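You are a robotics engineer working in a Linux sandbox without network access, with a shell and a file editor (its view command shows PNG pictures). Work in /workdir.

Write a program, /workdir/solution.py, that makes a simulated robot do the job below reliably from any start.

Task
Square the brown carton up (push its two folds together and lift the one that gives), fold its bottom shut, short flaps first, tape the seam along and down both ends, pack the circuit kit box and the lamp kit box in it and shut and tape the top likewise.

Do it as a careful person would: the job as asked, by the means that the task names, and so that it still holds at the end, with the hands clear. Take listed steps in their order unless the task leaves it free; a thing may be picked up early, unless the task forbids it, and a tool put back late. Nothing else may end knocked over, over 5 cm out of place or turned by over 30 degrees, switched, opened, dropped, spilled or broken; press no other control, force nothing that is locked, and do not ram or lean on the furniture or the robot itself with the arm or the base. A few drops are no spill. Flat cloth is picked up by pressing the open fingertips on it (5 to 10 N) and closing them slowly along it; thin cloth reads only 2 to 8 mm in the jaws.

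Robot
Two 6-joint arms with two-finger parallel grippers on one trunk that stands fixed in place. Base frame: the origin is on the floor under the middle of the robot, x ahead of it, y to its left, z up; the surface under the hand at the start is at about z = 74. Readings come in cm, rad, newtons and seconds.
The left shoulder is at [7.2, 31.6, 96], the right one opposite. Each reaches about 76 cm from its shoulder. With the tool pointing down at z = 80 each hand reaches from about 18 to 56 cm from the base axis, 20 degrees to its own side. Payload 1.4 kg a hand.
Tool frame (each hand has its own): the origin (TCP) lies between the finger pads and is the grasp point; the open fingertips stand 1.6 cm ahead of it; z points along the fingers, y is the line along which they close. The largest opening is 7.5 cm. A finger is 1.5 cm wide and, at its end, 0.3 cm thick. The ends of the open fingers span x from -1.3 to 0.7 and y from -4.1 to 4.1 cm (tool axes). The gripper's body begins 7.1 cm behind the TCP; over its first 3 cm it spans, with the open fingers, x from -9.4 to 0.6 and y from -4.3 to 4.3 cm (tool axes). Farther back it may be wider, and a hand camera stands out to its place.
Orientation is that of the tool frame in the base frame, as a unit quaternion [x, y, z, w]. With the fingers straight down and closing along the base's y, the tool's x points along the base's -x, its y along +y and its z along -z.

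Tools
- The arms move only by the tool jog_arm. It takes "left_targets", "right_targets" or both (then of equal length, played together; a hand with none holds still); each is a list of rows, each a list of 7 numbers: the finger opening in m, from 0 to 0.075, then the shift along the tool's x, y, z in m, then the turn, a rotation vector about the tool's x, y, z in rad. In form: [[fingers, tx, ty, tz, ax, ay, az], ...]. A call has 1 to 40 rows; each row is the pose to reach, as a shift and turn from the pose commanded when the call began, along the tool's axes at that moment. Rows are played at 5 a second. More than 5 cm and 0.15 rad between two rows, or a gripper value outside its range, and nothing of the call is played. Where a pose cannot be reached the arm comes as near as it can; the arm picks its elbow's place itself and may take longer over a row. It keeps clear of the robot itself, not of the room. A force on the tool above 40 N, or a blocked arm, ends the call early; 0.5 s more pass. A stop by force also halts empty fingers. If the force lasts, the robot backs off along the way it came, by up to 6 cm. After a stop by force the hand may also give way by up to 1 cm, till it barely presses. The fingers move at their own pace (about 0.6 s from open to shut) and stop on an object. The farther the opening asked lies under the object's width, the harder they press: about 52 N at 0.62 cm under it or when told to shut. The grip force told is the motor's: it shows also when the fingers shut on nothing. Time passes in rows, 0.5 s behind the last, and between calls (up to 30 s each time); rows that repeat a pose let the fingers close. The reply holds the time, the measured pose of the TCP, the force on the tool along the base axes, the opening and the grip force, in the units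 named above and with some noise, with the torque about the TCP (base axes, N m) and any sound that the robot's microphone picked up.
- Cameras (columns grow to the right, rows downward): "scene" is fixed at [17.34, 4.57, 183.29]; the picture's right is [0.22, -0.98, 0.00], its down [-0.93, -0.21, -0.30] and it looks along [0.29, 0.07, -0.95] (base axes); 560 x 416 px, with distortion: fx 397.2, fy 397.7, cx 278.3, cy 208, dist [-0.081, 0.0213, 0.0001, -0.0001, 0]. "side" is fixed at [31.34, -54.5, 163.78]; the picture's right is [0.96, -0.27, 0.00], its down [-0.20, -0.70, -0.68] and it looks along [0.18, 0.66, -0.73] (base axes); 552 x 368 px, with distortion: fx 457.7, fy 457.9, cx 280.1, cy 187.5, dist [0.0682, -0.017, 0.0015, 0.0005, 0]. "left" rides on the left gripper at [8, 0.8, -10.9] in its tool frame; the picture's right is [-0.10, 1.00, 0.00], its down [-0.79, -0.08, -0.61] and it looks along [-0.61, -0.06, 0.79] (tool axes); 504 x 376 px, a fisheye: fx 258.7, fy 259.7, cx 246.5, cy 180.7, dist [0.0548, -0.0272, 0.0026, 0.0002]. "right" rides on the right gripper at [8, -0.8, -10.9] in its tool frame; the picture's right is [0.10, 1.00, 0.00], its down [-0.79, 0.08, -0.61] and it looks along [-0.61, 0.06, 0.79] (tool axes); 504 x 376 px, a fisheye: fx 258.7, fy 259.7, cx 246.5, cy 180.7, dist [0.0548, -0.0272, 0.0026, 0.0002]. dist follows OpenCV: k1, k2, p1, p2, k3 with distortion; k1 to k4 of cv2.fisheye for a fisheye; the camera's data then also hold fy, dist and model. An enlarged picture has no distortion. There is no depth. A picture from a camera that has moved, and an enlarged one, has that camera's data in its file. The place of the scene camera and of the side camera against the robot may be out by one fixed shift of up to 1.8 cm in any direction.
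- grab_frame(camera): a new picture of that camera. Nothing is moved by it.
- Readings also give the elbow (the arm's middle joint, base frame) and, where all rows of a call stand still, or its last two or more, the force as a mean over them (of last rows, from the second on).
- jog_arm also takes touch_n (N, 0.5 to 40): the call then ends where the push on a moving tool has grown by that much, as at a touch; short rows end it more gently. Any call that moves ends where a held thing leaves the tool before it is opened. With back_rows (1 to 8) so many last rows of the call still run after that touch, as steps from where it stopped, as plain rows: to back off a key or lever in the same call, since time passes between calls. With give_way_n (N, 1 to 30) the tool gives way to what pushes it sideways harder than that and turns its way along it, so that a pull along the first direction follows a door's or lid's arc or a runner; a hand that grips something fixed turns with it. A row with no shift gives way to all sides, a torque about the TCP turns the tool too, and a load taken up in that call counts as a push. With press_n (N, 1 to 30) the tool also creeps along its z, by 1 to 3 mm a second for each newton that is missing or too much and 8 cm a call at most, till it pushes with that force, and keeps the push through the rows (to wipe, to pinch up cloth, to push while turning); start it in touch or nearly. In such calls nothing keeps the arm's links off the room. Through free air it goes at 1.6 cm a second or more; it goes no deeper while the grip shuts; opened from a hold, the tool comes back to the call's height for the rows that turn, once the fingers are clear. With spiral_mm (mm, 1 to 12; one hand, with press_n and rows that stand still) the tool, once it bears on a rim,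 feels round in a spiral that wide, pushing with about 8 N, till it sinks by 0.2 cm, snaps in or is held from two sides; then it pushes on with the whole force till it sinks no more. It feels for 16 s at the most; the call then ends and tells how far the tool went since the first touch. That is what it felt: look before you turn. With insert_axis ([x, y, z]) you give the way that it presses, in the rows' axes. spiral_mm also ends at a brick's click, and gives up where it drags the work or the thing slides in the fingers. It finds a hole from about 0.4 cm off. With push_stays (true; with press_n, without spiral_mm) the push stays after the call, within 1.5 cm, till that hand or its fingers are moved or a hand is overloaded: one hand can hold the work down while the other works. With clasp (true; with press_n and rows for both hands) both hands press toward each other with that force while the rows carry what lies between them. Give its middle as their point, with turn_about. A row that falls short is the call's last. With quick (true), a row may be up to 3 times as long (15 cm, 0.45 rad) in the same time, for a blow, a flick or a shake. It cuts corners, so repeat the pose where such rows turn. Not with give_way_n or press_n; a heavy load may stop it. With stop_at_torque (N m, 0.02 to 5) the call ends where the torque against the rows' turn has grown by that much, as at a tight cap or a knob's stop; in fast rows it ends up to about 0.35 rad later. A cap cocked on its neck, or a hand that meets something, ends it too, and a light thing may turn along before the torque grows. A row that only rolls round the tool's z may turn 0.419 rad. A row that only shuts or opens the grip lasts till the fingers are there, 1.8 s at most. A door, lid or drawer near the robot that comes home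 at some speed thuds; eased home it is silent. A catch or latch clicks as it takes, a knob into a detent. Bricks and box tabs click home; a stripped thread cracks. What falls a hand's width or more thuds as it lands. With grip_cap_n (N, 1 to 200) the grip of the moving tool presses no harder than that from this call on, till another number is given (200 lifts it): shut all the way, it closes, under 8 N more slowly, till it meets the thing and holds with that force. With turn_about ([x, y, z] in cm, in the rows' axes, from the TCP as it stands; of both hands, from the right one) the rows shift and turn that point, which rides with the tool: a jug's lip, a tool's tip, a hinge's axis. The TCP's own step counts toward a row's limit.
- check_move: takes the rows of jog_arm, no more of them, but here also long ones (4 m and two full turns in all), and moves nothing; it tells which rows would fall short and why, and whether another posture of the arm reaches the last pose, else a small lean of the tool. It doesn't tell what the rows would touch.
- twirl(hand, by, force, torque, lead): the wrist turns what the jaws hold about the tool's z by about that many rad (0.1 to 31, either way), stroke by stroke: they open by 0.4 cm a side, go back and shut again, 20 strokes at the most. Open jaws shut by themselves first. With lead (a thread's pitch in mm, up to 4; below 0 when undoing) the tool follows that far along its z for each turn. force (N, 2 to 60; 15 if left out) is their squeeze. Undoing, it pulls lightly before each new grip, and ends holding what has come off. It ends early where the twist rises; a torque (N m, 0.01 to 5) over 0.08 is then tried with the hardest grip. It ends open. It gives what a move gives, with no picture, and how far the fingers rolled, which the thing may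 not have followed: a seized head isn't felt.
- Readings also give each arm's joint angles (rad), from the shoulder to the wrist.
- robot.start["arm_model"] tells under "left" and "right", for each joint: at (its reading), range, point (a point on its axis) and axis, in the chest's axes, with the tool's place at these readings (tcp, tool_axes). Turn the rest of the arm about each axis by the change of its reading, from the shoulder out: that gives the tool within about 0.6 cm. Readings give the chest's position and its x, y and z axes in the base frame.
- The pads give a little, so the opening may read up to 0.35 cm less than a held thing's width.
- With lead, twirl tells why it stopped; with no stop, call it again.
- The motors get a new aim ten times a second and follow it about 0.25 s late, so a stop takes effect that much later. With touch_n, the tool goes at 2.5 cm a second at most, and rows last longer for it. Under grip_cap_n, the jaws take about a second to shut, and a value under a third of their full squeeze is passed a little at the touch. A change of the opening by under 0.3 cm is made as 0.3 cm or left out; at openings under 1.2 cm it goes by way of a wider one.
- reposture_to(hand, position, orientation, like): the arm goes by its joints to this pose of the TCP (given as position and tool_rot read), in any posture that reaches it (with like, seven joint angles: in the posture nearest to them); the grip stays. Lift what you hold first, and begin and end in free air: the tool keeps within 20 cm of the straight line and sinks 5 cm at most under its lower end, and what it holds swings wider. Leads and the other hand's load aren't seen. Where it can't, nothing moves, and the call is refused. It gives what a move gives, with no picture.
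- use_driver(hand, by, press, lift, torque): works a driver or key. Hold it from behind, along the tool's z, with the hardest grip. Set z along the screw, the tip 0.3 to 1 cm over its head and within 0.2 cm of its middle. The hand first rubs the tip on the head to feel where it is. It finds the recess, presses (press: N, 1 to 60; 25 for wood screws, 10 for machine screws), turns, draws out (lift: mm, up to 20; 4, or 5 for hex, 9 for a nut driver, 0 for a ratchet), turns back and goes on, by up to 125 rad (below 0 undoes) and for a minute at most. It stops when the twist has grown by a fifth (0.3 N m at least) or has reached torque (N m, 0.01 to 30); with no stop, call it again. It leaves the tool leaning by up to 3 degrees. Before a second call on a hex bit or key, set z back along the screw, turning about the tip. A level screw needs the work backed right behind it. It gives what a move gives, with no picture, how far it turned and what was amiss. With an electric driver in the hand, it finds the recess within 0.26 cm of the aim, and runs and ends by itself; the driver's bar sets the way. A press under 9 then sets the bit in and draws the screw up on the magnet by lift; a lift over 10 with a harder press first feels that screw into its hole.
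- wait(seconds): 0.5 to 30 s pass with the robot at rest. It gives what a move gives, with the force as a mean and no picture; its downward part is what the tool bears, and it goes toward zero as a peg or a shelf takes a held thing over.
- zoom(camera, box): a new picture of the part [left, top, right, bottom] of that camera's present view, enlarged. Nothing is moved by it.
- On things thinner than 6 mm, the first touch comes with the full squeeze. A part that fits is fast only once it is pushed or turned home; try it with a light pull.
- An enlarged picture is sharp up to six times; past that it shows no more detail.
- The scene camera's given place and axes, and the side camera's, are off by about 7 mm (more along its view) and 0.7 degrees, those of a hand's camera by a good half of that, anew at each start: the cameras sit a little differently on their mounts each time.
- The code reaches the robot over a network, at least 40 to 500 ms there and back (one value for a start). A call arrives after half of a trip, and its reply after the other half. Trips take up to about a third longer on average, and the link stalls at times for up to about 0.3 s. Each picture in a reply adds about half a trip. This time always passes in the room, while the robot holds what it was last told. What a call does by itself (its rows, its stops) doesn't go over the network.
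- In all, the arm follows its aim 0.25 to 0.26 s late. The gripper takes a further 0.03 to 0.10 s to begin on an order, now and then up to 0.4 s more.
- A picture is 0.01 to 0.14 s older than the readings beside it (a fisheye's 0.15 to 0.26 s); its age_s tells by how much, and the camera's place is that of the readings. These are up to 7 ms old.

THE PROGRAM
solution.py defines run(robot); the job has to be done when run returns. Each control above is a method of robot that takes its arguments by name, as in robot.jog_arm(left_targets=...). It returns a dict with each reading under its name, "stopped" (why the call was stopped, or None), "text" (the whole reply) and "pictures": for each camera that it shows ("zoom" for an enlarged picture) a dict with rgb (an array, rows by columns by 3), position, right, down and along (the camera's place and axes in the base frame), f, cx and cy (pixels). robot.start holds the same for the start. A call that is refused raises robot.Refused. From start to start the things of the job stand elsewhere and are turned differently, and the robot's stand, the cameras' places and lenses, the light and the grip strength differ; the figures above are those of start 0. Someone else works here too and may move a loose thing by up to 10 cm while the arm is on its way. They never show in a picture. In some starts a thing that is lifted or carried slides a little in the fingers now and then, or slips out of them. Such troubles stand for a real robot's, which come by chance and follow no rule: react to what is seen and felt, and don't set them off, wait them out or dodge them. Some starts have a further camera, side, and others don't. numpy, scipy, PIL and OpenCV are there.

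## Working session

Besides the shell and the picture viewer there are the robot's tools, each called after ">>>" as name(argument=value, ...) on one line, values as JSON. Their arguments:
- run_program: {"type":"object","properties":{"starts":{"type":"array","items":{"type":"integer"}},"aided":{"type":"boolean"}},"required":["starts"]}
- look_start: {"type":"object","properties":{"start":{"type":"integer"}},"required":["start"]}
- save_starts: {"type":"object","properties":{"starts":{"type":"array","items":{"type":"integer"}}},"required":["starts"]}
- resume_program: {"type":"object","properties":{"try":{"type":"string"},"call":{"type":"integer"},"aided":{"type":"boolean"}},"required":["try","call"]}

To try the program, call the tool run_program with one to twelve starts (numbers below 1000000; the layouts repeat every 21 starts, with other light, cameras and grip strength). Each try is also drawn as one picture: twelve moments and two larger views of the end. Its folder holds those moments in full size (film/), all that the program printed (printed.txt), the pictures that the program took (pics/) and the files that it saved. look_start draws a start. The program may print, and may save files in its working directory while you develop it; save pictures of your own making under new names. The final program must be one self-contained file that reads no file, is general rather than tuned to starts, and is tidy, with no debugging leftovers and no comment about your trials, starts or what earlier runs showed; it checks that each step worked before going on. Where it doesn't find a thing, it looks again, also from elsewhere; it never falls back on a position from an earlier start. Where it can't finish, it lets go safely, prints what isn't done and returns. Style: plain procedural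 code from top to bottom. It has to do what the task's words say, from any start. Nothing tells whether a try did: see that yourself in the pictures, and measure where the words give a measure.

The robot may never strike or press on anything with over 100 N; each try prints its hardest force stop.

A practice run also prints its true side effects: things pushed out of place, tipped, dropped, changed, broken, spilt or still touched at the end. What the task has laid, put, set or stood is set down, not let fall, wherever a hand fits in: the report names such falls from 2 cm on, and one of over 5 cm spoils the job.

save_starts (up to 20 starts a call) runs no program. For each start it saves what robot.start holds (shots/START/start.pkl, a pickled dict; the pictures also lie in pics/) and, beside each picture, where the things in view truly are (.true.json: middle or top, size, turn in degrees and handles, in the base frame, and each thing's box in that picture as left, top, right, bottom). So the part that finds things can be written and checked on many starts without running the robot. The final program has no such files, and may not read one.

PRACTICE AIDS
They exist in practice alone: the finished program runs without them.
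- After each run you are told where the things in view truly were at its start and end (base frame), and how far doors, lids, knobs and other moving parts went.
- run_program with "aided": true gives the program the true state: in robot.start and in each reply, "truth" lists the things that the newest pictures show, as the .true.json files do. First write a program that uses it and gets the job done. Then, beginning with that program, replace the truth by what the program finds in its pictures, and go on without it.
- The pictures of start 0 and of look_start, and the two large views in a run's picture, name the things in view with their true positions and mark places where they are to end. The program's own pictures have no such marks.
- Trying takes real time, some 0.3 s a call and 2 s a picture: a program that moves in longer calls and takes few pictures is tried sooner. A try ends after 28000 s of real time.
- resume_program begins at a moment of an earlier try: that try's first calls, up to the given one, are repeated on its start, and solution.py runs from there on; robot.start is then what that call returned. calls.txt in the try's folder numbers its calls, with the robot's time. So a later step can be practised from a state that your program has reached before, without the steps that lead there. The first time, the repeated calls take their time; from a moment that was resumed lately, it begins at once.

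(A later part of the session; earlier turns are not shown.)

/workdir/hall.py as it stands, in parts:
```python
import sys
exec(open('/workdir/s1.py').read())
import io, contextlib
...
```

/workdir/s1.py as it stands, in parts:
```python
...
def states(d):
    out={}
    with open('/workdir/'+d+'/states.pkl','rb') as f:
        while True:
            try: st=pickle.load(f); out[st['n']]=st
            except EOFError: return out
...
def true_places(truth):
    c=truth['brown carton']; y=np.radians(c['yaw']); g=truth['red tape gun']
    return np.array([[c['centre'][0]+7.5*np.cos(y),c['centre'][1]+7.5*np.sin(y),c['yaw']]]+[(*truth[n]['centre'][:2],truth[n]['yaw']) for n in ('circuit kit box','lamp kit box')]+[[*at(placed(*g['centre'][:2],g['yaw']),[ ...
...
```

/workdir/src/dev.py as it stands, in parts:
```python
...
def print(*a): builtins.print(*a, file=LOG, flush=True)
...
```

```bash
cd /workdir && sed -n '/^def hand_gap/,/^def ease/p' src/kin.py; sed -n '/^def play/,/^def settle/p' src/motion.py
```

```text
def hand_gap(left, right, left_gap=0.0, right_gap=0.0):
    A, B = balls("left", left, left_gap), balls("right", right, right_gap)
    return (np.linalg.norm(A[:, None, :3] - B[None, :, :3], axis=2) - A[:, None, 3] - B[None, :, 3]).min()


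BEAM = (frame([3, 0, 85]), np.array([13.5, 44, 4.5]))


def from_beam(hand, T):
    return gap_to(balls(hand, T, 5), *BEAM).min()


def clear(hand, T, gap, boxes=()):
    """Room between a hand and the table, its own upper arm, the robot's beam and the given boxes."""
    B = balls(hand, T, gap)
    behind = (B[:, :3] - T[:3, 3]) @ T[:3, 2] < -4
    shoulder, elbow = chain(hand, joints(hand, T)[0])[0][1:3]
    bone, rel = unit(elbow - shoulder), B[:35, :3] - shoulder
    own = np.linalg.norm(rel - np.outer(np.clip(rel @ bone, 0, 26), bone), axis=1) - B[:35, 3] - 4
    return min([(B[behind, 2] - B[behind, 3] - TABLE).min(), own.min()] + [gap_to(B, *box).min() for box in [BEAM, *boxes]])


def ease(hand, poses, gap=0.0, boxes=(), least=-np.inf):
def play(path, options):
    """Send the rows of a path, in as many calls as it takes. A hand that cannot reach a row stays at the one before.
    A stretched arm reckons its own friction as a great force, so its first stop by force is not believed."""
    goals, patient = {hand: rows[-1]["aim"] for hand, rows in path.items()}, True
    while any(path.values()):
        path = short_rows(path)
        done, targets = min(40, *map(len, path.values())), {}
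        for hand, rows in path.items():
            steps = [(row["grip"], inv(ARM[hand]["sent"]) @ row["sent"]) for row in rows[:done]]
            targets[hand + "_targets"] = [[float(np.clip(grip, 0, 7.5)) / 100, *(D[:3, 3] / 100).tolist(), *turn_of(D).tolist()] for grip, D in steps]
        reply = call("jog_arm", **targets, **options)
        stopped = reply["stopped"] or ""
        short = dict(re.findall(r"(left|right) hand out of reach.*?row (\d+)", reply["text"]))
        done = min([done, *map(int, re.findall(r"row (\d+)", stopped)[:1] or short.values())])
        for hand in short: print(f"[{S['n']}] SHORT", hand, done, "of", len(path[hand]), re.search(hand + " hand out of reach.*", reply["text"]).group(0)[55:200]) #D
        for hand, rows in path.items():
            arm = ARM[hand]
            if stopped:
                adopt(hand, arm["read"])
            elif hand in short:
                arm.update(rows[done - 2] if done > 1 else {})
                rows[done:] = [{**{key: arm[key] for key in row}, "grip": row["grip"]} for row in rows[done:]]
            else:
                arm.update(rows[done - 1])
            arm["grip"] = rows[done - 1]["grip"]
            if stopped or short:
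                resync(hand)
        check_loads(stopped)
        if patient and any(f"({hand} hand): the force on the tool" in stopped and ARM[hand]["q"][2] < 0.65 for hand in path):
            patient, done = False, done - 1
        elif stopped and "held thing left" not in stopped:
            return stopped
        path = {hand: rows[done:] for hand, rows in path.items()}
    return "out of reach" if any(np.dot(apart(ARM[hand]["aim"], goal), [1, 6]) > 1.5 for hand, goal in goals.items()) else None


def miss(hand):
    """How far the tool is from its aim."""
    return ARM[hand]["pose"][:3, 3] - ARM[hand]["aim"][:3, 3]


def settle(*hands, rounds=3, within=0.15):
```

```bash
cd /workdir && cat > /tmp/f1.py <<'E'
exec(open('/workdir/s1.py').read())
st=states('runs/116_start119'); last=None
for n in sorted(st):
    if n<231: continue
    T=st[n]['truth']; a=tuple(round(T[f'brown carton {s} top flap']['now'],1) for s in ('left','right','front','back'))
    if a!=last and (last is None or max(abs(np.subtract(a,last)))>0.7): print(n,a,f1(st[n]['ARM']['right']['pose'][:3,3]),T['brown carton']['yaw']); last=a
E
python3 /tmp/f1.py | head -40; python3 - <<'E'
import glob,re
import numpy as np
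for d in sorted(glob.glob('/workdir/runs/1[01][0-9]_start*')):
    if int(d.split('/')[-1][:3])<109: continue
    try: L=open(d+'/log.txt').read().split('\n')
    except: continue
    out=[]
    for i,l in enumerate(L):
        if l.startswith('====') and 'fold the' in l:
            k=next((j for j in range(i,min(i+12,len(L))) if ' short L' in L[j]),None)
            if k is None: continue
            e=re.findall(r' e([-\d.,]+)/',L[k]); m=[np.linalg.norm(np.array(x.split(','),float)) for x in e]
            pre=next((L[j] for j in range(i,k) if 'lrfb' in L[j]),'')
            out.append(f"{m[0]:.1f}/{m[1]:.1f} "+(pre.split('t(lrfb)')[1] if 'top' in l and pre else ''))
    print(d.split('/')[-1][:12].replace('_start',':'),*out,end=' | ')
E
```

```text
231 (0.0, 0.0, 2.0, 4.1) 24.2,-48.2,98.9 176.0
236 (0.0, 0.0, 1.0, 4.1) 46.8,-28.4,84.3 176.0
256 (0.0, 0.0, -0.4, 4.1) 40.5,-23.6,89.9 -10.0
298 (-1.2, 0.0, 0.1, 4.0) 48.1,-34.8,97.7 -8.0
310 (-1.2, 0.0, 1.0, 4.0) 40.0,-25.2,89.5 -8.0
311 (-1.2, 0.0, -0.7, 4.0) 35.8,-10.3,89.6 27.0
366 (-1.1, 0.0, 1.1, 4.0) 35.5,-9.9,89.6 29.0
367 (-1.1, 0.0, -1.5, 4.0) 39.0,-20.4,89.8 82.0
368 (-1.1, 0.0, -0.2, 4.0) 38.0,-20.4,89.8 85.0
376 (2.4, 2.5, -0.2, 4.0) 45.8,-27.5,90.5 86.0
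387 (1.3, 2.5, -0.2, 4.0) 53.9,-24.5,92.3 84.0
388 (1.3, 2.6, -0.2, -5.2) 55.4,-23.6,88.7 84.0
389 (-2.2, 3.1, -0.2, 2.8) 53.5,-23.6,89.2 77.0
392 (-1.4, 1.2, 0.1, 2.0) 24.1,-48.0,98.8 84.0
109:53 0.7/1.0  | 109:54 | 109:57 0.7/1.1  0.4/1.0  - 0 - - | 109:58 0.9/0.9  1.1/0.7  -0 - -1 -0 | 109:59 0.9/0.9  0.5/0.6  0 - - - | 109:60 1.0/1.0  0.7/0.9  0 - - - | 109:61 0.6/0.9  0.7/0.5  0 - - - | 109:62 0.7/0.9  0.6/0.8  0 -1 - - | 109:63 0.6/0.8  0.5/0.7  -0 -2 - - | 109:64 0.9/0.8  0.8/0.7  0 - - - | 109:72 0.8/0.9  0.6/0.9  -1 - - - | 110:65 1.1/0.9  0.7/0.9  0 -1 - - | 110:66 | 110:67 0.8/1.1  0.5/0.6  0 - - - | 110:68 1.0/0.8  0.6/0.6  0 - - - | 110:69 0.7/0.9  0.6/0.6  -0 -1 - - | 110:70 0.8/0.9  0.7/0.7  - -2 - - | 110:71 0.7/1.0  0.6/0.9  0 - - - | 110:73 0.6/1.0  0.6/0.8  0 -1 - - | 110:74 0.7/1.0  0.4/0.6  0 - -0 - | 110:75 0.7/0.9  0.7/0.6  0 - - - | 110:76 0.8/0.8  0.5/0.7  0 - - - | 111:66 0.6/1.0  0.6/0.9  -0 - - - | 111:67 0.6/1.0  0.6/0.7  0 - -0 - | 111:77 1.1/0.7  0.7/0.4  -1 - -0 -0 | 111:78 0.7/0.9  0.6/0.9  - -1 - - | 111:79 1.2/0.7  0.9/0.9  -0 - -1 -0 | 111:80 0.8/1.0  | 111:81 0.9/1.0  0.8/0.6  0 - - - | 111:82 0.8/1.1  0.7/0.8  -1 - - - | 111:83 0.8/1.0  0.5/0.8  0 -2 - - | 111:84 0.5/0.8  0.5/0.7  0 -1 - - | 111:85 0.6/1.0  0.5/0.6  0 - - - | 112:86 1.3/1.1  0.7/0.8  0 -1 - - | 112:87 0.7/1.0  0.7/0.8  0 - -0 - | 112:88 1.0/1.0  0.4/0.9  0 - - - | 112:89 0.7/0.9  0.5/0.7  0 - - - | 112:90 0.6/0.8  0.6/0.7  -2 -1 - - | 112:91 0.6/1.0  0.8/0.8  - -1 - - | 112:92 0.8/0.9  0.6/0.9  0 -1 - - | 112:93 0.6/1.0  0.8/0.9  0 - - - | 112:94 0.5/0.9  0.6/0.7  0 -2 - - | 112:95 0.7/0.9  0.5/0.8  0 - - - | 112:96 0.6/1.1  0.8/0.8  0 - - - | 116:110 1.0/0.9  0.6/0.5  0 - - - | 116:111 0.7/0.9  0.4/0.6  0 -2 - - | 116:112 0.6/1.0  0.6/0.8  0 -1 - - | 116:113 1.0/1.1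  0.3/0.9  0 0 - - | 116:114 0.6/0.9  1.0/0.7  0 - - - | 116:115 0.7/0.8  0.6/0.8  -0 -2 - - | 116:116 0.9/1.0  0.6/0.6  0 - - - | 116:117 0.6/1.0  0.6/0.5  0 - - - | 116:118 0.8/0.9  0.9/1.0  0 - - - | 116:119 1.1/0.6  3.9/3.5  -1 - -0 4 | 
```

```bash
cd /workdir && cmp solution.py old/final_114.py && echo same && diff -r src old/src_114 && echo srcsame; wc -l solution.py; cat src/fold.py
```

```text
same
srcsame
2016 solution.py


# ---------------------------------------------------------------- folding flaps
# These poses are written in the frame W of the carton's upper face: x runs along the seam toward the right hand's end,
# y toward the long flap that is folded first. Flap angles count from upright.

CREASING = 20


def standing(top, short, first, second):
    """The standing carton with its upper flaps at these angles."""
    faces = list(block([-11.2, -7.7, 0], [11.2, 7.7, top]))
    for turn, angle, hinge, half in ((0, first, 7.8, 11), (180, second, 7.8, 11), (90, short, 11.25, 7.3), (270, short, 11.25, 7.3)):
        flap = frame(top * UP, rot("z", turn)) @ frame([0, hinge, 0], rot("x", angle))
        faces.append(at(flap, [[-half, 0, 0], [half, 0, 0], [half, 0, 7.4], [-half, 0, 7.4]]))
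    return {"card": np.array(faces)}


def set_carton(top, *flaps):
    STATE["top"], SHAPES["carton"] = top, standing(top, *flaps)


def deck(place=None):
    return placed(*(PLACE["carton"] if place is None else place), STATE["top"])


def see_flaps(short, *guesses):
    """Look at the standing carton, whose long flaps should be near one of these pairs of angles; gives their angles."""
    set_carton(STATE["top"], short, *guesses[0])
    if DRY: return guesses[0] #D
    for _ in range(2):
        picture = look("scene", deck()[:3, 3] - 3 * UP, 26)
        fits = [fit([picture], lambda v: moved(standing(STATE["top"], short, *v[3:]), v[:3]), [*PLACE["carton"], *guess], [3, 3, 10] + [10 if any(guess) else 2] * 2)
                for guess in guesses]
        values, doubt, share = max(fits, key=lambda f: f[2])
        print("flaps", f1(values), f1(doubt, 2), round(share, 2)); parts() #D
        if share > 0.5 and (doubt[:3] < [0.3, 0.3, 1.5]).all():
            PLACE["carton"] = values[:3]
            set_carton(STATE["top"], short, *np.clip(values[3:], 0, 90))
            break
        find("carton")
    expect(short > 0 or share > 0.5, "the carton does not stand with its flaps up")
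    return values[3:]


def on_arc(angle, radius, off):
    """How far inward and up from a flap's hinge a point is that lies so far out along the flap and off its outer face."""
    a = np.radians(angle)
    return radius * np.sin(a) - off * np.cos(a), radius * np.cos(a) + off * np.sin(a)


def on_short(W, hand, angle):
    """Shut fingertips on a short flap: aslant at first, so that they do not slip and let the walls skew, then along the seam."""
    inward, up = on_arc(angle, 5.2, 0.4)
    slant = np.clip((85 - angle) / 40, 0, 1)
    R = tool(20 + 38 * slant, 46) if hand == "left" else tool(180 - 58 * slant, 60 - 14 * slant)
    return W @ tip([SIGN[hand] * (11 - inward), 0, up - 0.2], R, (0.3, 0, 1.6)), 0


def in_corner(W, s, h, roll, opening, off):
    """The right hand with one fingertip in the corner between the short flap and the first long flap, the other outside."""
    return W @ tip([s, 7.45 - off, h], rot("x", roll) @ tool(180, 60), (0.6, opening / 2 + 0.15, 1.6)), opening


def on_wall(W, out, h=-1.5):
    """The open left fingertips by the wall under the second long flap."""
    return W @ tip([3, -7.7 - out, h], tool(90, 25), (-1.0, 0, 1.6)), 7


def astride(W, angle, press=None, side=0.0):
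    """The right hand with one fingertip on the first long flap and the other outside its wall."""
    inward, up = on_arc(angle, 5.3, 0.3)
    spot, a = np.array([0.6, 3.15, 1.6]), np.radians(angle)
    force = np.array([0, -np.cos(a), -np.sin(a)]) * (max(0, angle - 25) / 8 if press is None else press) + [0, -side, 0]
    return W @ tip([3, 7.6 - inward, up + 0.2], rot("x", -18) @ tool(180, 55), spot), 5.9, W[:3, :3] @ force, spot


def poke(W, angle):
    """The left fingertips on the second long flap."""
    inward, up = on_arc(angle, 6 - angle / 150, 0.5)
    return W @ tip([3, inward - 7.6, up + 0.2], tool(109, 12 + 0.35 * max(angle, 0))), 0


def across(W, h, opening, press=0.0, s=3.5):
    """The left fingertips on both sides of the seam."""
    return W @ tip([s, 0, h], tool(165, 35), (0.6, 0, 1.6)), opening, -press * UP


def fold_short(farthest):
    """Fold both short flaps at once, hold them till their creases have set, and keep the left one down."""
    W = deck()
    travel(**{hand: (raised(hand, on_short(W, hand, -25)[0], 3), 0) for hand in HANDS})
    move(**{hand: on_short(W, hand, -20) for hand in HANDS}, hold=1, learn=HANDS)
    for angles in ((0, 15, 30, 45), (55, 65, 77, 90), np.linspace(100, farthest, 3)):
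        move(**{hand: [on_short(W, hand, a - SIGN[hand] * max(0, a - 100) / 12) for a in angles] for hand in HANDS}, step=1, hold=1, learn=HANDS)
        show("short"); snap() #D
    call("wait", seconds=CREASING)
    move(left=[on_short(W, "left", a) for a in (100, 92)], right=[on_short(W, "right", 90), raised("right", on_short(W, "right", 70)[0], 7)], step=1.5)


def pinch_corner(W):
    """With the left short flap held down, press the right one down and tip the first long flap over both."""
    move(right=[in_corner(W, 9, 9, 30, 7.5, 1.3), in_corner(W, 7, 4, 30, 7.5, 1.3)], hold=1, fresh=True)
    move(right=in_corner(W, 6, -0.6, 30, 7.5, 1.3), step=1, hold=1, learn=["right"])
    show("down"); snap() #D
    move(right=[in_corner(W, 6, *way) for way in ((-0.6, 38, 5.5, 0.8), (-0.6, 46, 3.5, 0.5), (-0.4, 48, 2, 0.4), (-0.2, 48, 1.3, 0.4), (0, 48, 0, 0.3))], turn=0.04, hold=3)
    show("pinched"); snap() #D
    T = raised("left", ARM["left"]["aim"] @ frame([0, 0, -8]), 0.5)
    move(left=[T] + swing("left", T, aside("left", raised("left", T, 4), 25), 4), fresh=True)


def swing_round(place):
    """Slide the carton, pinched at its corner, to a place, and let go of it there."""
    A, B = deck(), deck(place)
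    move(right=[in_corner(blend(A, B, s), 6, 0, 48, 0, 0.3) for s in np.linspace(0, 1, 7)[1:]], step=2, turn=0.08, hold=1)
    move(right=in_corner(B, 6, 0, 54, 0, 0.3), turn=0.04, hold=1, learn=["right"])
    settle("right", rounds=2)
    call("wait", seconds=CREASING)
    show("swung", "r"); snap() #D
    move(right=[in_corner(B, 6, *way) for way in ((0, 40, 0, 0.3), (0.1, 32, 0, 0.3), (0.3, 30, 2.6, 1.2), (5, 29, 3.5, 4), (9, 29, 3.5, 6.5))], step=1.5, turn=0.08)
    PLACE["carton"] = np.array(place, float)


def fold_first():
    """Fold the first long flap against the left hand; tell whether it went down."""
    W = deck()
    travel(left=on_wall(W, 5, 0), right=(raised("right", astride(W, 0)[0], 5), 5.9))
    move(left=on_wall(W, 2), right=astride(W, 0), hold=1)
    move(left=on_wall(W, 0), right=astride(W, 15), step=1, hold=1, learn=HANDS)
    show("start"); snap() #D
    move(right=[astride(W, a) for a in (30, 45, 58)], step=0.8, hold=1)
    show("A half"); snap() #D
    if np.linalg.norm(miss("right")) > 2:
        move(left=on_wall(W, 5, 2), right=[astride(W, 15), raised("right", astride(W, 0)[0], 5)], step=1, fresh=True)
        return False
    move(right=[astride(W, 75), astride(W, 90, 12)], step=0.8, hold=1)
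    show("A down"); snap() #D
    return True


def press_far_flap(farthest):
    """Crease the far short flap again, which has risen and bars the first long flap."""
    see_flaps(70, (22, 0))
    W, way = deck(), []
    for angle in (70, 90, farthest - 10):
        inward, up = on_arc(angle, 5.2, 0.4)
        way.append(W @ tip([inward - 11, -2, up - 0.2], tool(180, 62), (0.3, 0, 1.6)))
    above = way[0] @ frame([0, 0, -9])
    travel(right=(above, 0))
    move(right=way, step=1, hold=1, learn=["right"])
    call("wait", seconds=CREASING)
    show("far flap", "r"); snap() #D
    move(right=[way[0], above], step=1.5, fresh=True)
    park("right")


def fold_second():
    """Fold the second long flap against the right hand, which holds the first one down, and let both rise."""
    W = deck()
    move(left=[on_wall(W, 3), poke(W, -25), poke(W, -10)], hold=1, fresh=True)
    for angle, side in ((10, 4), (25, 4), (40, 3), (55, 2), (70, 1), (88, 0)):
        move(left=poke(W, angle), right=astride(W, 90, 12, side), step=0.8, hold=1, learn=["left"])
        settle("left", rounds=1, within=0.3)
        show(f"B{angle}") #D
    snap() #D
    move(left=[poke(W, a) for a in (70, 50, 30)] + [frame(5 * UP - 4 * W[:3, 1]) @ poke(W, 30)[0]],
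         right=[astride(W, a, 0) for a in (70, 50, 30)] + [frame(5 * UP + 8 * W[:3, 1]) @ astride(W, 30)[0]], step=1.5, hold=1, fresh=True)
```

```bash
cd /workdir && cat src/steps.py; cat mk.sh; cat exp.py
```

```text
# ---------------------------------------------------------------- the job

def unmoved():
    """Look whether the carton and the things round it are still where they were."""
    before, aims = PLACE["carton"], [arm["aim"] for arm in ARM.values()]
    strayed = take_stock()
    find("carton")
    parked = any(arm["aim"] is not aim for arm, aim in zip(ARM.values(), aims))
    return not strayed and not parked and (np.abs(PLACE["carton"] - before) < [1, 1, 4]).all()


def square_up():
    flat, angle, heights = SHAPES["carton"], 0, itertools.cycle((0.9, 0.7, 1.1))
    tries = dict.fromkeys(KITS, 0)
    for _ in range(16):
        if angle:
            C = placed(*PLACE["carton"], 7.65) @ inv(LYING)
            make_room(place_of(C), tries)
            take_hold(C, angle)
        else:
            park(*HANDS)
            SHAPES["carton"] = flat
            take_stock()
            find("carton")
            place = squaring_place(tries)
            if not make_room(place, tries) or not unmoved():
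                continue
            if np.abs(place - PLACE["carton"]).max() > 1 and not drag(place):
                continue
            C = find("carton")
            travel(left=backstop(C, -21, 3)[:2], right=cage(C, 20, 4, 10)[:2])
            if not unmoved():
                continue
            C = placed(*PLACE["carton"]) @ SLID
            if not open_up(C, next(heights)):
                continue
        lean_over(C, angle, 4)
        PLACE["carton"], SHAPES["carton"] = place_of(C @ LYING), tube(90)
        park(*HANDS)
        angle = wall_angle()
        if angle > 85:
            return
        if not angle:
            PLACE["carton"] = place_of(C)
    raise Stuck("the carton did not open")


def fold_shut(farthest):
    take_stock()
    see_flaps(0, (0, 0))
    fold_short(farthest)
    pinch_corner(deck())
    expect(0.12 < ARM["right"]["gap"] < 0.8 or DRY, "the short flaps did not fold")
    take_stock(())
    swing_round(taping_place()[0] + [0.4, 0.4, -1.5])
    see_flaps(70, (27, 0))
    for _ in range(3):
        if fold_first():
            fold_second()
            if min(see_flaps(70, (46, 46))) > 25:
                return
        else:
            press_far_flap(farthest)
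            see_flaps(70, (27, 0))
    raise Stuck("the long flaps did not fold")


def tape_shut():
    on_far_wall = False
    for _ in range(4):
        take_stock()
        line_up()
        try:
            take_gun()
            hold_shut()
            on_far_wall |= tape()
            put_back("right", STATE["home"])
        except Dropped:
            after_drop("right")
            move(left=raised("left", ARM["left"]["aim"], max(0, TABLE + STATE["top"] + 9 - ARM["left"]["aim"][2, 3])), step=1.5, fresh=True)
        if well_taped() and on_far_wall:
            return
    raise Stuck("the tape does not run all along the seam and down both ends")


def fill():
    take_stock()
    turn_over()
    see_flaps(0, (0, 0))
    park("left")
    take_stock()
    pack()
    slide(folding_place()[0])


def stand_clear():
    """Set down whatever is held, let go of the carton and take the hands away."""
    for hand in ("right", "left", "right"):
        arm = ARM[hand]
        with contextlib.suppress(Stuck, STATE["robot"].Refused):
            if arm.get("held"):
                move(**{hand: raised(hand, arm["aim"], 10)}, step=1, fresh=True)
                put_back(hand)
            elif arm["grip"] < 2:
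                move(**{hand: (arm["aim"], 2)}, hold=2)
            park(hand)


def run(robot):
    steps = [("find the things", calibrate), ("square the carton up", square_up), ("stand it bottom up", stand_up),
             ("fold the bottom shut", lambda: fold_shut(135)), ("tape the bottom", tape_shut), ("pack the kit boxes", fill),
             ("fold the top shut", lambda: fold_shut(118)), ("tape the top", tape_shut)]
    begin(robot)
    steps = steps[S.get("step", 0):] #D
    try:
        while steps:
            S["step"] = 8 - len(steps); print(f"==== [{S['n']}] {steps[0][0]}") #D
            steps[0][1]()
            steps.pop(0)
    except Exception as trouble:
        print(f"Stopped: {trouble}. Not done: {', '.join(name for name, _ in steps)}.")
        import traceback; print(traceback.format_exc()) if not isinstance(trouble, Stuck) else None #D
        builtins.print(f"Stopped: {trouble}. Not done: {', '.join(name for name, _ in steps)}.") #D
        stand_clear()
#!/bin/bash
python3 - "$@" <<'P'
import sys,pickle,base64,os,numpy as np
a=sys.argv[1:]; res=None
if len(a)>1:
    with open(a[1]+'/states.pkl','rb') as f:
        while True:
            try: st=pickle.load(f)
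            except EOFError: break
            if st['n']==int(a[2]): res=base64.b64encode(pickle.dumps(st)).decode()
    assert res
src=''.join(open('src/'+f).read() for f in open('src/ORDER').read().split())+open(a[0]).read()
st=a[1].split('start')[-1] if len(a)>1 else None
side=pickle.load(open(f'shots/{st}/start.pkl','rb'))['pictures'].get('side') if st and os.path.exists(f'shots/{st}') else None
src+=f'\nSIDE0={side and {k:np.array(v).tolist() for k,v in side.items() if k!="rgb"}!r}'
src+=f'\nRESUME={res!r}\n_run=run\ndef run(robot):\n    try: _run(robot)\n    finally: record()\n'
compile(src,'solution.py','exec'); open('solution.py','w').write(src)
P
st=${2##*start}; [ -z "$NODRY" ] && timeout 300 python3 dry.py ${st:-${ST:-2}} 2>&1 | tail -${DN:-25}
truecat: exp.py: No such file or directory
```

```bash
cd /workdir && ls runs/116_start119 | head -30; ls runs/116_start119/pics | tail -30; cat lg.sh; tail -45 runs/116_start119/printed.txt | cut -c1-220; tail -32 runs/116_start119/calls.txt | cut -c1-160
```

```text
calls.txt
film
film.png
log.txt
pics
printed.txt
solution.py
states.pkl
375_zoom.json
375_zoom.png
377_zoom.json
377_zoom.png
378_right.json
378_right.png
379_zoom.json
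379_zoom.png
380_zoom.json
380_zoom.png
381_zoom.json
381_zoom.png
382_zoom.json
382_zoom.png
384_zoom.json
384_zoom.png
385_right.json
385_right.png
392_zoom.json
392_zoom.png
402_zoom.json
402_zoom.png
403_zoom.json
403_zoom.png
405_right.json
405_right.png
416_zoom.json
416_zoom.png
417_zoom.json
417_zoom.png
#!/bin/bash
# compact log: lg.sh run [from-regex] [to-regex]
f=runs/$1/log.txt
grep -vE "^\[[0-9]+\] +c |^\[[0-9]+\] (up|high|over|land|press|top|edge|corner|down|tilt|ready|held|B[0-9]+|start|A down|in|short) |  track|^[0-9]+ (near|touch|squeeze|lift|45|62|78|88|left|112|135|turn) " $f | cut -c1-${W:-150}
Stopped: the short flaps did not fold. Not done: fold the top shut, tape the top.
365 709.5 s jog_arm
366 711.1 s jog_arm
367 715.5 s jog_arm
368 716.5 s jog_arm
369 718.0 s jog_arm
370 719.6 s jog_arm
371 724.0 s jog_arm
372 724.1 s zoom
373 724.2 s zoom
374 729.4 s jog_arm
375 730.6 s jog_arm
376 733.0 s jog_arm
377 734.7 s jog_arm
378 735.5 s reposture_to
379 736.2 s reposture_to
380 738.5 s jog_arm
381 739.2 s reposture_to
382 740.0 s reposture_to
383 760.6 s wait
384 762.5 s jog_arm
385 763.3 s reposture_to
386 764.1 s reposture_to
387 765.9 s jog_arm
388 767.8 s jog_arm
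389 771.2 s jog_arm
390 774.0 s jog_arm
391 775.2 s jog_arm
392 780.3 s jog_arm
393 781.7 s jog_arm
394 786.1 s jog_arm
395 787.9 s jog_arm
396 790.9 s jog_arm
```

```bash
cd /workdir && cat src/pack.py; cat src/motion.py
```

```text
# ---------------------------------------------------------------- moving the standing carton

def clasp(W, s, height, roll, out=0.0, force=0.0):
    """Both hands' fingertips on the long walls: at a small roll they hold the carton fast, at a large one it can swing."""
    return {hand: (W @ tip([s, k * (7.7 + out), height], tool(-125 * k, 30, roll * k)), 0, force * (0.07 * UP - k * W[:3, 1])) for hand, k in SIGN.items()}


def together(*stations):
    return {hand: [station[hand] for station in stations] for hand in HANDS}


def close_in(*spot):
    travel(**{hand: way[:2] for hand, way in clasp(*spot, 4).items()})
    move(**clasp(*spot, 1), hold=1, learn=HANDS)
    settle(*HANDS, rounds=1, within=0.3)
    move(**together(clasp(*spot), clasp(*spot, 0, 12)), step=0.6, hold=2)


def back_out(*spot):
    move(**together(clasp(*spot), clasp(*spot, 3)), step=0.6)
    move(**{hand: raised(hand, way[0], 6) for hand, way in clasp(*spot, 7).items()}, fresh=True)


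def turn_over():
    """Lift the carton between two fingertips under its middle, so that it swings over, and lay it on its bottom."""
    W = placed(*PLACE["carton"])
    close_in(W, -2.2, 9.6, 62)
    for s, height in ((-1.5, 12), (-1.5, 15), (-3, 18.5), (-11, 18.5), (-7, 15.5), (-3.5, 13), (-1, 10.5), (0, 8.8)):
        move(**clasp(W, s, height, 62, 0, 12), step=0.6, hold=1)
        if S.get("truth") and not DRY: b = S["truth"]["brown carton back wall"]; print(S["n"], "turn", f1(at(inv(W), cframe()[0])), f1(b["axis"], 2), *(f1(at(inv(W) @ ARM[h]["pose"], [-.3, 0, 1.6])) for h in HANDS)) #D
    move(**clasp(W, 0, 8.4, 62, 0, 12), step=0.6)
    back_out(W, 0, 8.4, 62)
    set_carton(10.7, 0, 0, 0)


def line_up():
    """Slide the carton back to a good place for taping, if it has drifted from there."""
    now = gun_pitch()[1]
    if now > 3.5:
        return
    place, best = taping_place()
    A, B = placed(*PLACE["carton"]), placed(*place)
    spot, reach = choose([(cost, (0, STATE["top"] - depth, 35)) for cost, depth in ((0, 4), (4, 2.5))],
                         lambda spot, _: min(ease(hand, [clasp(W, *spot, 4)[hand][0] for W in (A, B)], 0, obstacles("carton")) for hand in HANDS))
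    print("line up", f1(PLACE["carton"]), "margin", round(now), round(reach)) #D
    if best > now + 2 and reach > 0:
        close_in(A, *spot)
        for s in np.linspace(0, 1, 3 + int(np.dot(apart(A, B), [1, 15]) / 4))[1:]:
            move(**clasp(blend(A, B, s), *spot, 0, 12), step=0.6, hold=1)
        settle(*HANDS, rounds=2)
        back_out(B, *spot)
        PLACE["carton"] = place
        park(*HANDS)
        see_flaps(90, (90, 90), (46, 46))


def on_flap(W, side, pitch, h=3.5):
    """The right hand astride an upright long flap."""
    return W @ tip([4, 7.55 * side, h], tool(180, pitch))


def slide(place):
    """Pinch an upright long flap and slide the carton to a place."""
    A, B = deck(), deck(place)
    if sum(apart(A, B)) < 0.1:
        return
    grips = [(abs(pitch - 60) / 15, (side, pitch)) for side in (-1, 1) for pitch in (45, 60, 75)]
    grip, _ = choose(grips, lambda g, least: ease("right", [on_flap(W, *g, h) for W in (A, B) for h in (3.5, 9)], 4, [], least))
    print("slide", grip, "margin", round(_)) #D
    travel(right=(on_flap(A, *grip, 10), 4.5))
    move(right=on_flap(A, *grip), step=1.5, hold=1, learn=["right"])
    move(right=(on_flap(A, *grip), 0), hold=3)
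    move(right=[on_flap(blend(A, B, s), *grip, 3.8) for s in np.linspace(0, 1, 7)[1:]], step=2, turn=0.08, hold=1)
    settle("right", rounds=2)
    move(right=[on_flap(B, *grip), (on_flap(B, *grip), 3)], hold=2)
    move(right=on_flap(B, *grip, 10), step=1.5)
    PLACE["carton"] = np.array(place, float)
    park("right")


# ---------------------------------------------------------------- packing

PITCHES = (88, 78, 68)


def in_carton(C, hand, pitch, across, height, tilt=0.0):
    """A hand that reaches into the open carton with its whole length inside the flaps."""
    k = SIGN[hand]
    return C @ frame([-k * (0.45 + 0.16 * (90 - pitch)), across, height + 4.3], rot("x", tilt) @ tool(90 + 90 * k, pitch))


def way_in(C, hand, pitch, side):
    """From over the flaps down to the floor of the carton, on one side of it."""
    lower = ((0.5, 12, 10), (0.5, 7, 3), (1.5, 3, 5), (3.6, 0.6, 10)) if side > 0 else ((-1, 12, 5), (-2.6, 8, -4), (-2.8, 4, -7), (-2.8, 0.5, -7))
    return [in_carton(C, hand, pitch, *way) for way in ((2, 19.7, 24), *lower)]


def packing_ease(C, hand, pitch, least=-np.inf):
    return ease(hand, [way_in(C, hand, pitch, side)[i] for i, side in ((0, 1), (1, -1), (2, -1))], 5, [], least)


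def packing_grasp(name, place, hands, least=-np.inf):
    """The best hand, pitch and grasp for taking a box from a place into the carton, and its ease."""
    A, others = placed(*place), obstacles(name)

    def grasp(pitch, flip):
        return kit_grasp(flip, pitch, 0.16 * (90 - pitch) - 0.5)

    def score(option, worst):
        hand, pitch, flip = option
        return min(hands[hand, pitch], ease(hand, [frame(z * UP) @ A @ grasp(pitch, flip) for z in (0, 5)], 7.5, others, max(worst, least)))

    (hand, pitch, flip), easy = choose([((90 - pitch) / 20, (hand, pitch, flip)) for hand, pitch in hands for flip in (0, 180)], score)
    return hand, pitch, grasp(pitch, flip), easy


def seen_inside(name, hand, pitch):
    """Look into the carton from afar and from a hand over it; gives the points at the height of a packed box's top,
    in the carton's frame, where that box's colour is seen."""
    C, (colour,) = placed(*PLACE["carton"]), SHAPES[name]
    grid = np.mgrid[-11:11:0.5, -7.5:7.5:0.5, 6.9:7].transpose(1, 2, 3, 0)[:, :, 0]
    pictures = [look_at("carton")]
    travel(**{hand: (way_in(C, hand, pitch, 1)[0], 0)})
    pictures.append(look(hand))
    park(hand)
    if DRY: return np.zeros((300, 2)) #D
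    for p in pictures: found = grid[sample(p, colour, at(C, grid)) > 0.3][:, :2]; print("  inside", name, len(found), f1(np.percentile(found, [3, 97], axis=0).T.ravel()) if len(found) else "") #D
    return grid[np.max([sample(picture, colour, at(C, grid)) for picture in pictures], axis=0) > 0.3][:, :2]


def carry_over(hand, goal):
    """Lift a box and bring it over the flaps, coming in from the side at their height; tell whether it got there."""
    start, held = ARM[hand]["aim"], ARM[hand]["held"]
    high, others = raised(hand, start, 20), obstacles(held["name"])
    side = np.sign(joints(hand, start)[0][0] - joints(hand, goal)[0][0])

    def route(deg):
        beside = aside(hand, goal, side * deg)
        return [raised(hand, start, 8), high] + swing(hand, high, beside, 8) + swing(hand, beside, goal, 5)

    def score(deg, _):
        return 8 * min(1.5, *(min(distance(at(T @ inv(held["grasp"]), dots(KIT)), others), clear(hand, T, 5, others)) for T in route(deg)[1:-3]))

    deg, _ = choose([(deg / 30, deg) for deg in (10, 20, 30, 40, 50)], score)
    print("carry", deg, "margin", round(_)) #D
    return not move(**{hand: route(deg)}, step=2.5, turn=0.09, hold=1, fresh=True)


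def put_in(hand, pitch, side):
    """Set the box that a hand holds down in the carton; if it meets something there, put it back on the table."""
    if not carry_over(hand, frame(UP) @ way_in(placed(*PLACE["carton"]), hand, pitch, side)[0]):
        put_back(hand)
        park(hand)
        return
    track()
    way = way_in(placed(*PLACE["carton"]), hand, pitch, side)
    for i, T in enumerate(way):
        stopped = move(**{hand: T}, step=1, turn=0.05, hold=1, learn=[hand])
        show("in" if i else "over", [hand]); snap() #D
        if stopped or miss(hand)[2] > 1.3:
            move(**{hand: way[:i][::-1] + [frame(UP) @ way[0]]}, step=1, turn=0.05, fresh=True)
            move(**{hand: swing(hand, ARM[hand]["aim"], aside(hand, ARM[hand]["aim"], -35 * SIGN[hand]))})
            put_back(hand)
            break
    else:
        move(**{hand: frame(-0.5 * UP) @ way[-1]}, step=0.5, hold=1, learn=[hand])
        ARM[hand].update(load=(0.0, np.zeros(3)), held=None)
        STATE.update(busy=None, width=0) #D
        move(**{hand: (ARM[hand]["aim"], 6.2)}, hold=3)
        show("let go", [hand]); snap() #D
        move(**{hand: [way[-1] @ frame([0, 0, -5]), (way[1], 3), (way[0], 0)]}, step=1.5, fresh=True, grip_cap_n=200)
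    park(hand)


def pack():
    side, tried = 1, 0
    slide(packing_place(tried))
    for _ in range(14):
        left = [name for name in KITS if name not in STATE["packed"]]
        if not left:
            return
        see_flaps(0, (0, 0))
        C = placed(*PLACE["carton"])
        hands = {(hand, pitch): packing_ease(C, hand, pitch) for hand in HANDS for pitch in PITCHES}
        hands = {key: easy for key, easy in hands.items() if easy > min(3, max(hands.values()) - 1)}
        for name in left:
            find(name)
        left.sort(key=lambda name: -packing_grasp(name, PLACE[name], hands)[3])
        name, enough = left[0], min(8, max(hands.values()))
        hand, pitch, grasp, easy = packing_grasp(name, PLACE[name], hands)
        print("pack", name, hand, pitch, "margin", round(easy), [(h[0], p, round(e)) for (h, p), e in hands.items()]) #D
        if easy < min(2, enough - 1):
            if not any(shift_kit(name, lambda name, spot: max(0, enough - packing_grasp(name, spot, hands)[3]), 5 - 5 * tried) for name in left):
                tried += 1
                slide(packing_place(tried))
        elif take_kit(hand, name, grasp):
            try:
                put_in(hand, pitch, side)
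            except Dropped:
                after_drop(hand)
            see_flaps(0, (0, 0))
            inside = seen_inside(name, hand, pitch)
            if len(inside) > 100:
                side = -1 if np.median(inside[:, 1]) >= 0 else 1
                STATE["packed"].append(name)
                del PLACE[name]
    raise Stuck("the kit boxes could not be packed")


def standing_room(place, others):
    """How well the standing carton fits on the table at a place, and past the other things on its way there."""
    feet = [rim(blend(placed(*PLACE["carton"], 2), placed(*place, 2), s), 11.2, 7.7) for s in (0.35, 0.7, 1)]
    return min(2 * room(feet[-1]) + 10, 4 * distance(feet[-1], others), 4 * distance(np.vstack(feet), others) + 6)


def folding_place(also=lambda place, least: 12):
    """Where the standing carton is best placed for its short flaps and for what else is to be done there, and how good that is."""
    others, now = obstacles("carton"), PLACE["carton"]

    def score(place, least):
        W, worst = deck(place), standing_room(place, others)
        for hand in HANDS:
            if worst > least:
                worst = min(worst, ease(hand, [on_short(W, hand, a)[0] for a in (-25, 90, 120)], 0, others, least))
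        if worst > least:
            worst = min(worst, ease("right", [in_corner(W, 9, 9, 30, 7.5, 1.3)[0], in_corner(W, 6, 0, 48, 0, 0.3)[0]], 5, others, least))
        return min(worst, also(place, least)) if worst > least else worst

    options = [(4 + np.hypot(x - now[0], y - now[1]) / 10 + abs(yaw + 95) / 15, (x, y, yaw))
               for x in range(38, 53) for y in range(-22, 13, 2) for yaw in range(-125, -64, 10)]
    place, worst = choose([(0, tuple(now))] + options, score)
    print("fold at", f1(place), "margin", round(worst, 1)) #D
    return np.array(place, float), worst


def packing_place(tried):
    """At first a place where the left hand can pack; failing that, places for the right hand that leave room to fetch
    boxes now on the left and now on the right."""
    if not tried:
        place, worst = folding_place(lambda place, least: packing_ease(placed(*place), "left", 78, least))
        if worst > 3:
            return place
    others = obstacles("carton")
    options = [(abs(y + (34, 12)[tried % 2]) / 2 + abs(x - 44) / 4 + abs(yaw + 180) / 20, (x, y, yaw))
               for x in range(38, 53, 2) for y in range(-40, -10, 2) for yaw in range(-200, -149, 10)]
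    return np.array(choose(options, lambda place, least: min(standing_room(place, others), packing_ease(placed(*place), "right", 78, least)))[0], float)

# ---------------------------------------------------------------- moving

STATE = {}
NO_PUSH = (np.zeros(3), np.array([0.0, 0.0, 1.6]))


class Stuck(Exception):
    """A step could not be done."""


class Dropped(Stuck):
    """A thing has left the hand that carried it."""


def note(reply):
    """Keep the readings of a reply."""
    STATE["heard"] = STATE.get("heard", "") + str(reply.get("heard") or "")
    for hand, arm in ARM.items():
        if hand + "_position" in reply:
            arm["read"] = frame(reply[hand + "_position"], Rotation.from_quat(reply[hand + "_tool_rot"]).as_matrix())
            arm["q"] = joints(hand, arm["read"])[0]
            arm["pose"] = true_pose(hand, arm["q"])
            arm["force"] = np.array(reply[hand + "_force"])
            arm["gap"] = reply[hand + "_finger_gap"]
            arm["posture"] = list(reply[hand + "_joint angles"])
    return reply


def call(name, **arguments):
    return note(getattr(STATE["robot"], name)(**arguments))


def adopt(hand, sent):
    """Take a pose, as the controller reads it, for the commanded one."""
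    ARM[hand].update(sent=sent, aim=true_pose(hand, joints(hand, sent)[0]), trim=np.zeros(6), lead=np.zeros(6), push=NO_PUSH)


def resync(hand):
    """Give the controller the last pose again as an absolute one, so that what it was told is known exactly."""
    arm = ARM[hand]
    print("resync", hand, f1(miss(hand))) #D
    arm["lost"] = True
    with contextlib.suppress(STATE["robot"].Refused):
        call("reposture_to", hand=hand, position=arm["sent"][:3, 3].tolist(), like=arm["posture"],
             orientation=Rotation.from_matrix(arm["sent"][:3, :3]).as_quat().tolist())
        arm["lost"] = False
    if arm["lost"]: print("!! resync refused") #D


def lead(hand, T, force, spot):
    """How far each soft joint has to be told beyond its place to bear its load and to exert a force with a spot of the tool;
    never so far that the controller takes the arm for blocked."""
    P, A, _ = chain(hand, joints(hand, T)[0])
    weight, centre = ARM[hand]["load"]
    bend = (torques(P, A, force, at(T, spot)) + torques(P, A, weight * UP, at(T, centre))) / STIFF
    return bend / max(1, np.abs(bend).max() / 0.305)


def lag(hand):
    """How far each joint is from where the aim needs it, leaving out the direction in which the tool pushes."""
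    arm = ARM[hand]
    force, spot = arm["push"]
    along = force / max(np.linalg.norm(force), 1e-9)
    short = along * (along @ (at(arm["pose"], spot) - at(arm["aim"], spot)))
    return reading_for(hand, frame(short) @ arm["aim"])[0] - arm["q"]


def move(left=None, right=None, step=3.0, turn=0.12, hold=0, fresh=False, learn=(), **options):
    """Move one hand or both through waypoints; tell why the move was stopped, if it was.

    A waypoint is a pose, (pose, opening), (pose, opening, force) or (pose, opening, force, spot of the tool that exerts
    it); an opening of None stays as it is. The hands reach their n-th waypoints together, slowly where one comes close
    to the robot's beam. The hands named in learn add their present lag to a trim of their joints, which lasts until a
    move is fresh.
    """
    ways = {hand: way if isinstance(way, list) else [way] for hand, way in zip(HANDS, (left, right)) if way is not None}
    count = max(map(len, ways.values()))
    knots = {}
    for hand, way in ways.items():
        arm = ARM[hand]
        trim = np.clip(arm["trim"] + lag(hand), -0.2, 0.2) if hand in learn else arm["trim"]
        knots[hand] = [{key: arm[key] for key in ("aim", "grip", "lead", "trim")}]
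        for i, point in enumerate(way + way[-1:] * (count - len(way))):
            point = point if isinstance(point, tuple) else (point,)
            pose, grip, force, spot = point + (None, *NO_PUSH)[len(point) - 1:]
            knots[hand].append({"aim": pose, "grip": knots[hand][-1]["grip"] if grip is None else grip, "push": (force, spot),
                                "lead": lead(hand, pose, force, spot), "trim": trim * (1 - fresh * (i + 1) / count)})
    path = {hand: [] for hand in knots}
    for i in range(count):
        parts = 1
        for hand, k in knots.items():
            a, b = k[i:i + 2]
            far, angle = apart(a["aim"], b["aim"])
            more = np.abs(a["lead"] + a["trim"] - b["lead"] - b["trim"]) @ [50, 50, 40, 25, 18, 5]
            safe = max(0.5, 1.2 * min(from_beam(hand, blend(a["aim"], b["aim"], s)) for s in (0, 0.5, 1)) - 1)
            parts = max(parts, int(np.ceil(max((far + more / 3) / step, (angle + more / 25) / turn, (far + 6 * angle) / safe))))
        for hand, k in knots.items():
            for s in np.arange(1, parts + 1) / parts:
                row = {key: k[i][key] + s * (k[i + 1][key] - k[i][key]) for key in ("grip", "lead", "trim")}
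                row.update(aim=blend(k[i]["aim"], k[i + 1]["aim"], s), push=k[i + 1]["push"])
                row["sent"] = chain(hand, np.clip(reading_for(hand, row["aim"])[0] + row["lead"] + row["trim"], LOW, HIGH))[2]
                path[hand].append(row)
    for rows in path.values():
        rows += rows[-1:] * hold
    return play(path, options)


def check_loads(stopped):
    for hand, arm in ARM.items():
        if arm.get("held") and (arm["gap"] < 1 or f"({hand} hand): the held thing left" in stopped):
            name = arm["held"]["name"]
            arm.update(held=None, load=(0.0, np.zeros(3)))
            raise Dropped(f"the {name} slipped out of the fingers")


def short_rows(path):
    """The same path, with more rows wherever a step is too long for the controller."""
    fine, last = {hand: [] for hand in path}, {hand: ARM[hand] for hand in path}
    for rows in (dict(zip(path, rows)) for rows in zip(*path.values())):
        parts = 1 + int(np.max([np.divide(apart(last[hand]["sent"], row["sent"]), (4.9, 0.148)) for hand, row in rows.items()]))
        for hand, row in rows.items():
            fine[hand] += [{**row, "sent": blend(last[hand]["sent"], row["sent"], s / parts)} for s in range(1, parts + 1)]
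        last = rows
    return fine


def play(path, options):
    """Send the rows of a path, in as many calls as it takes. A hand that cannot reach a row stays at the one before.
    A stretched arm reckons its own friction as a great force, so its first stop by force is not believed."""
    goals, patient = {hand: rows[-1]["aim"] for hand, rows in path.items()}, True
    while any(path.values()):
        path = short_rows(path)
        done, targets = min(40, *map(len, path.values())), {}
        for hand, rows in path.items():
            steps = [(row["grip"], inv(ARM[hand]["sent"]) @ row["sent"]) for row in rows[:done]]
            targets[hand + "_targets"] = [[float(np.clip(grip, 0, 7.5)) / 100, *(D[:3, 3] / 100).tolist(), *turn_of(D).tolist()] for grip, D in steps]
        reply = call("jog_arm", **targets, **options)
        stopped = reply["stopped"] or ""
        short = dict(re.findall(r"(left|right) hand out of reach.*?row (\d+)", reply["text"]))
        done = min([done, *map(int, re.findall(r"row (\d+)", stopped)[:1] or short.values())])
        for hand in short: print(f"[{S['n']}] SHORT", hand, done, "of", len(path[hand]), re.search(hand + " hand out of reach.*", reply["text"]).group(0)[55:200]) #D
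        for hand, rows in path.items():
            arm = ARM[hand]
            if stopped:
                adopt(hand, arm["read"])
            elif hand in short:
                arm.update(rows[done - 2] if done > 1 else {})
                rows[done:] = [{**{key: arm[key] for key in row}, "grip": row["grip"]} for row in rows[done:]]
            else:
                arm.update(rows[done - 1])
            arm["grip"] = rows[done - 1]["grip"]
            if stopped or short:
                resync(hand)
        check_loads(stopped)
        if patient and any(f"({hand} hand): the force on the tool" in stopped and ARM[hand]["q"][2] < 0.65 for hand in path):
            patient, done = False, done - 1
        elif stopped and "held thing left" not in stopped:
            return stopped
        path = {hand: rows[done:] for hand, rows in path.items()}
    return "out of reach" if any(np.dot(apart(ARM[hand]["aim"], goal), [1, 6]) > 1.5 for hand, goal in goals.items()) else None


def miss(hand):
    """How far the tool is from its aim."""
    return ARM[hand]["pose"][:3, 3] - ARM[hand]["aim"][:3, 3]


def settle(*hands, rounds=3, within=0.15):
    """Trim the joints until the tools are at their aims."""
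    for _ in range(rounds):
        ways = {}
        for hand in hands:
            arm = ARM[hand]
            if np.dot(apart(arm["pose"], true_pose(hand, arm["q"] + lag(hand))), [1, 6]) > within:
                ways[hand] = (arm["aim"], None, *arm["push"])
        if not ways or move(**ways, step=1.0, hold=1, learn=hands):
            break


def shifted(hand, by):
    return frame(by) @ ARM[hand]["aim"]
```

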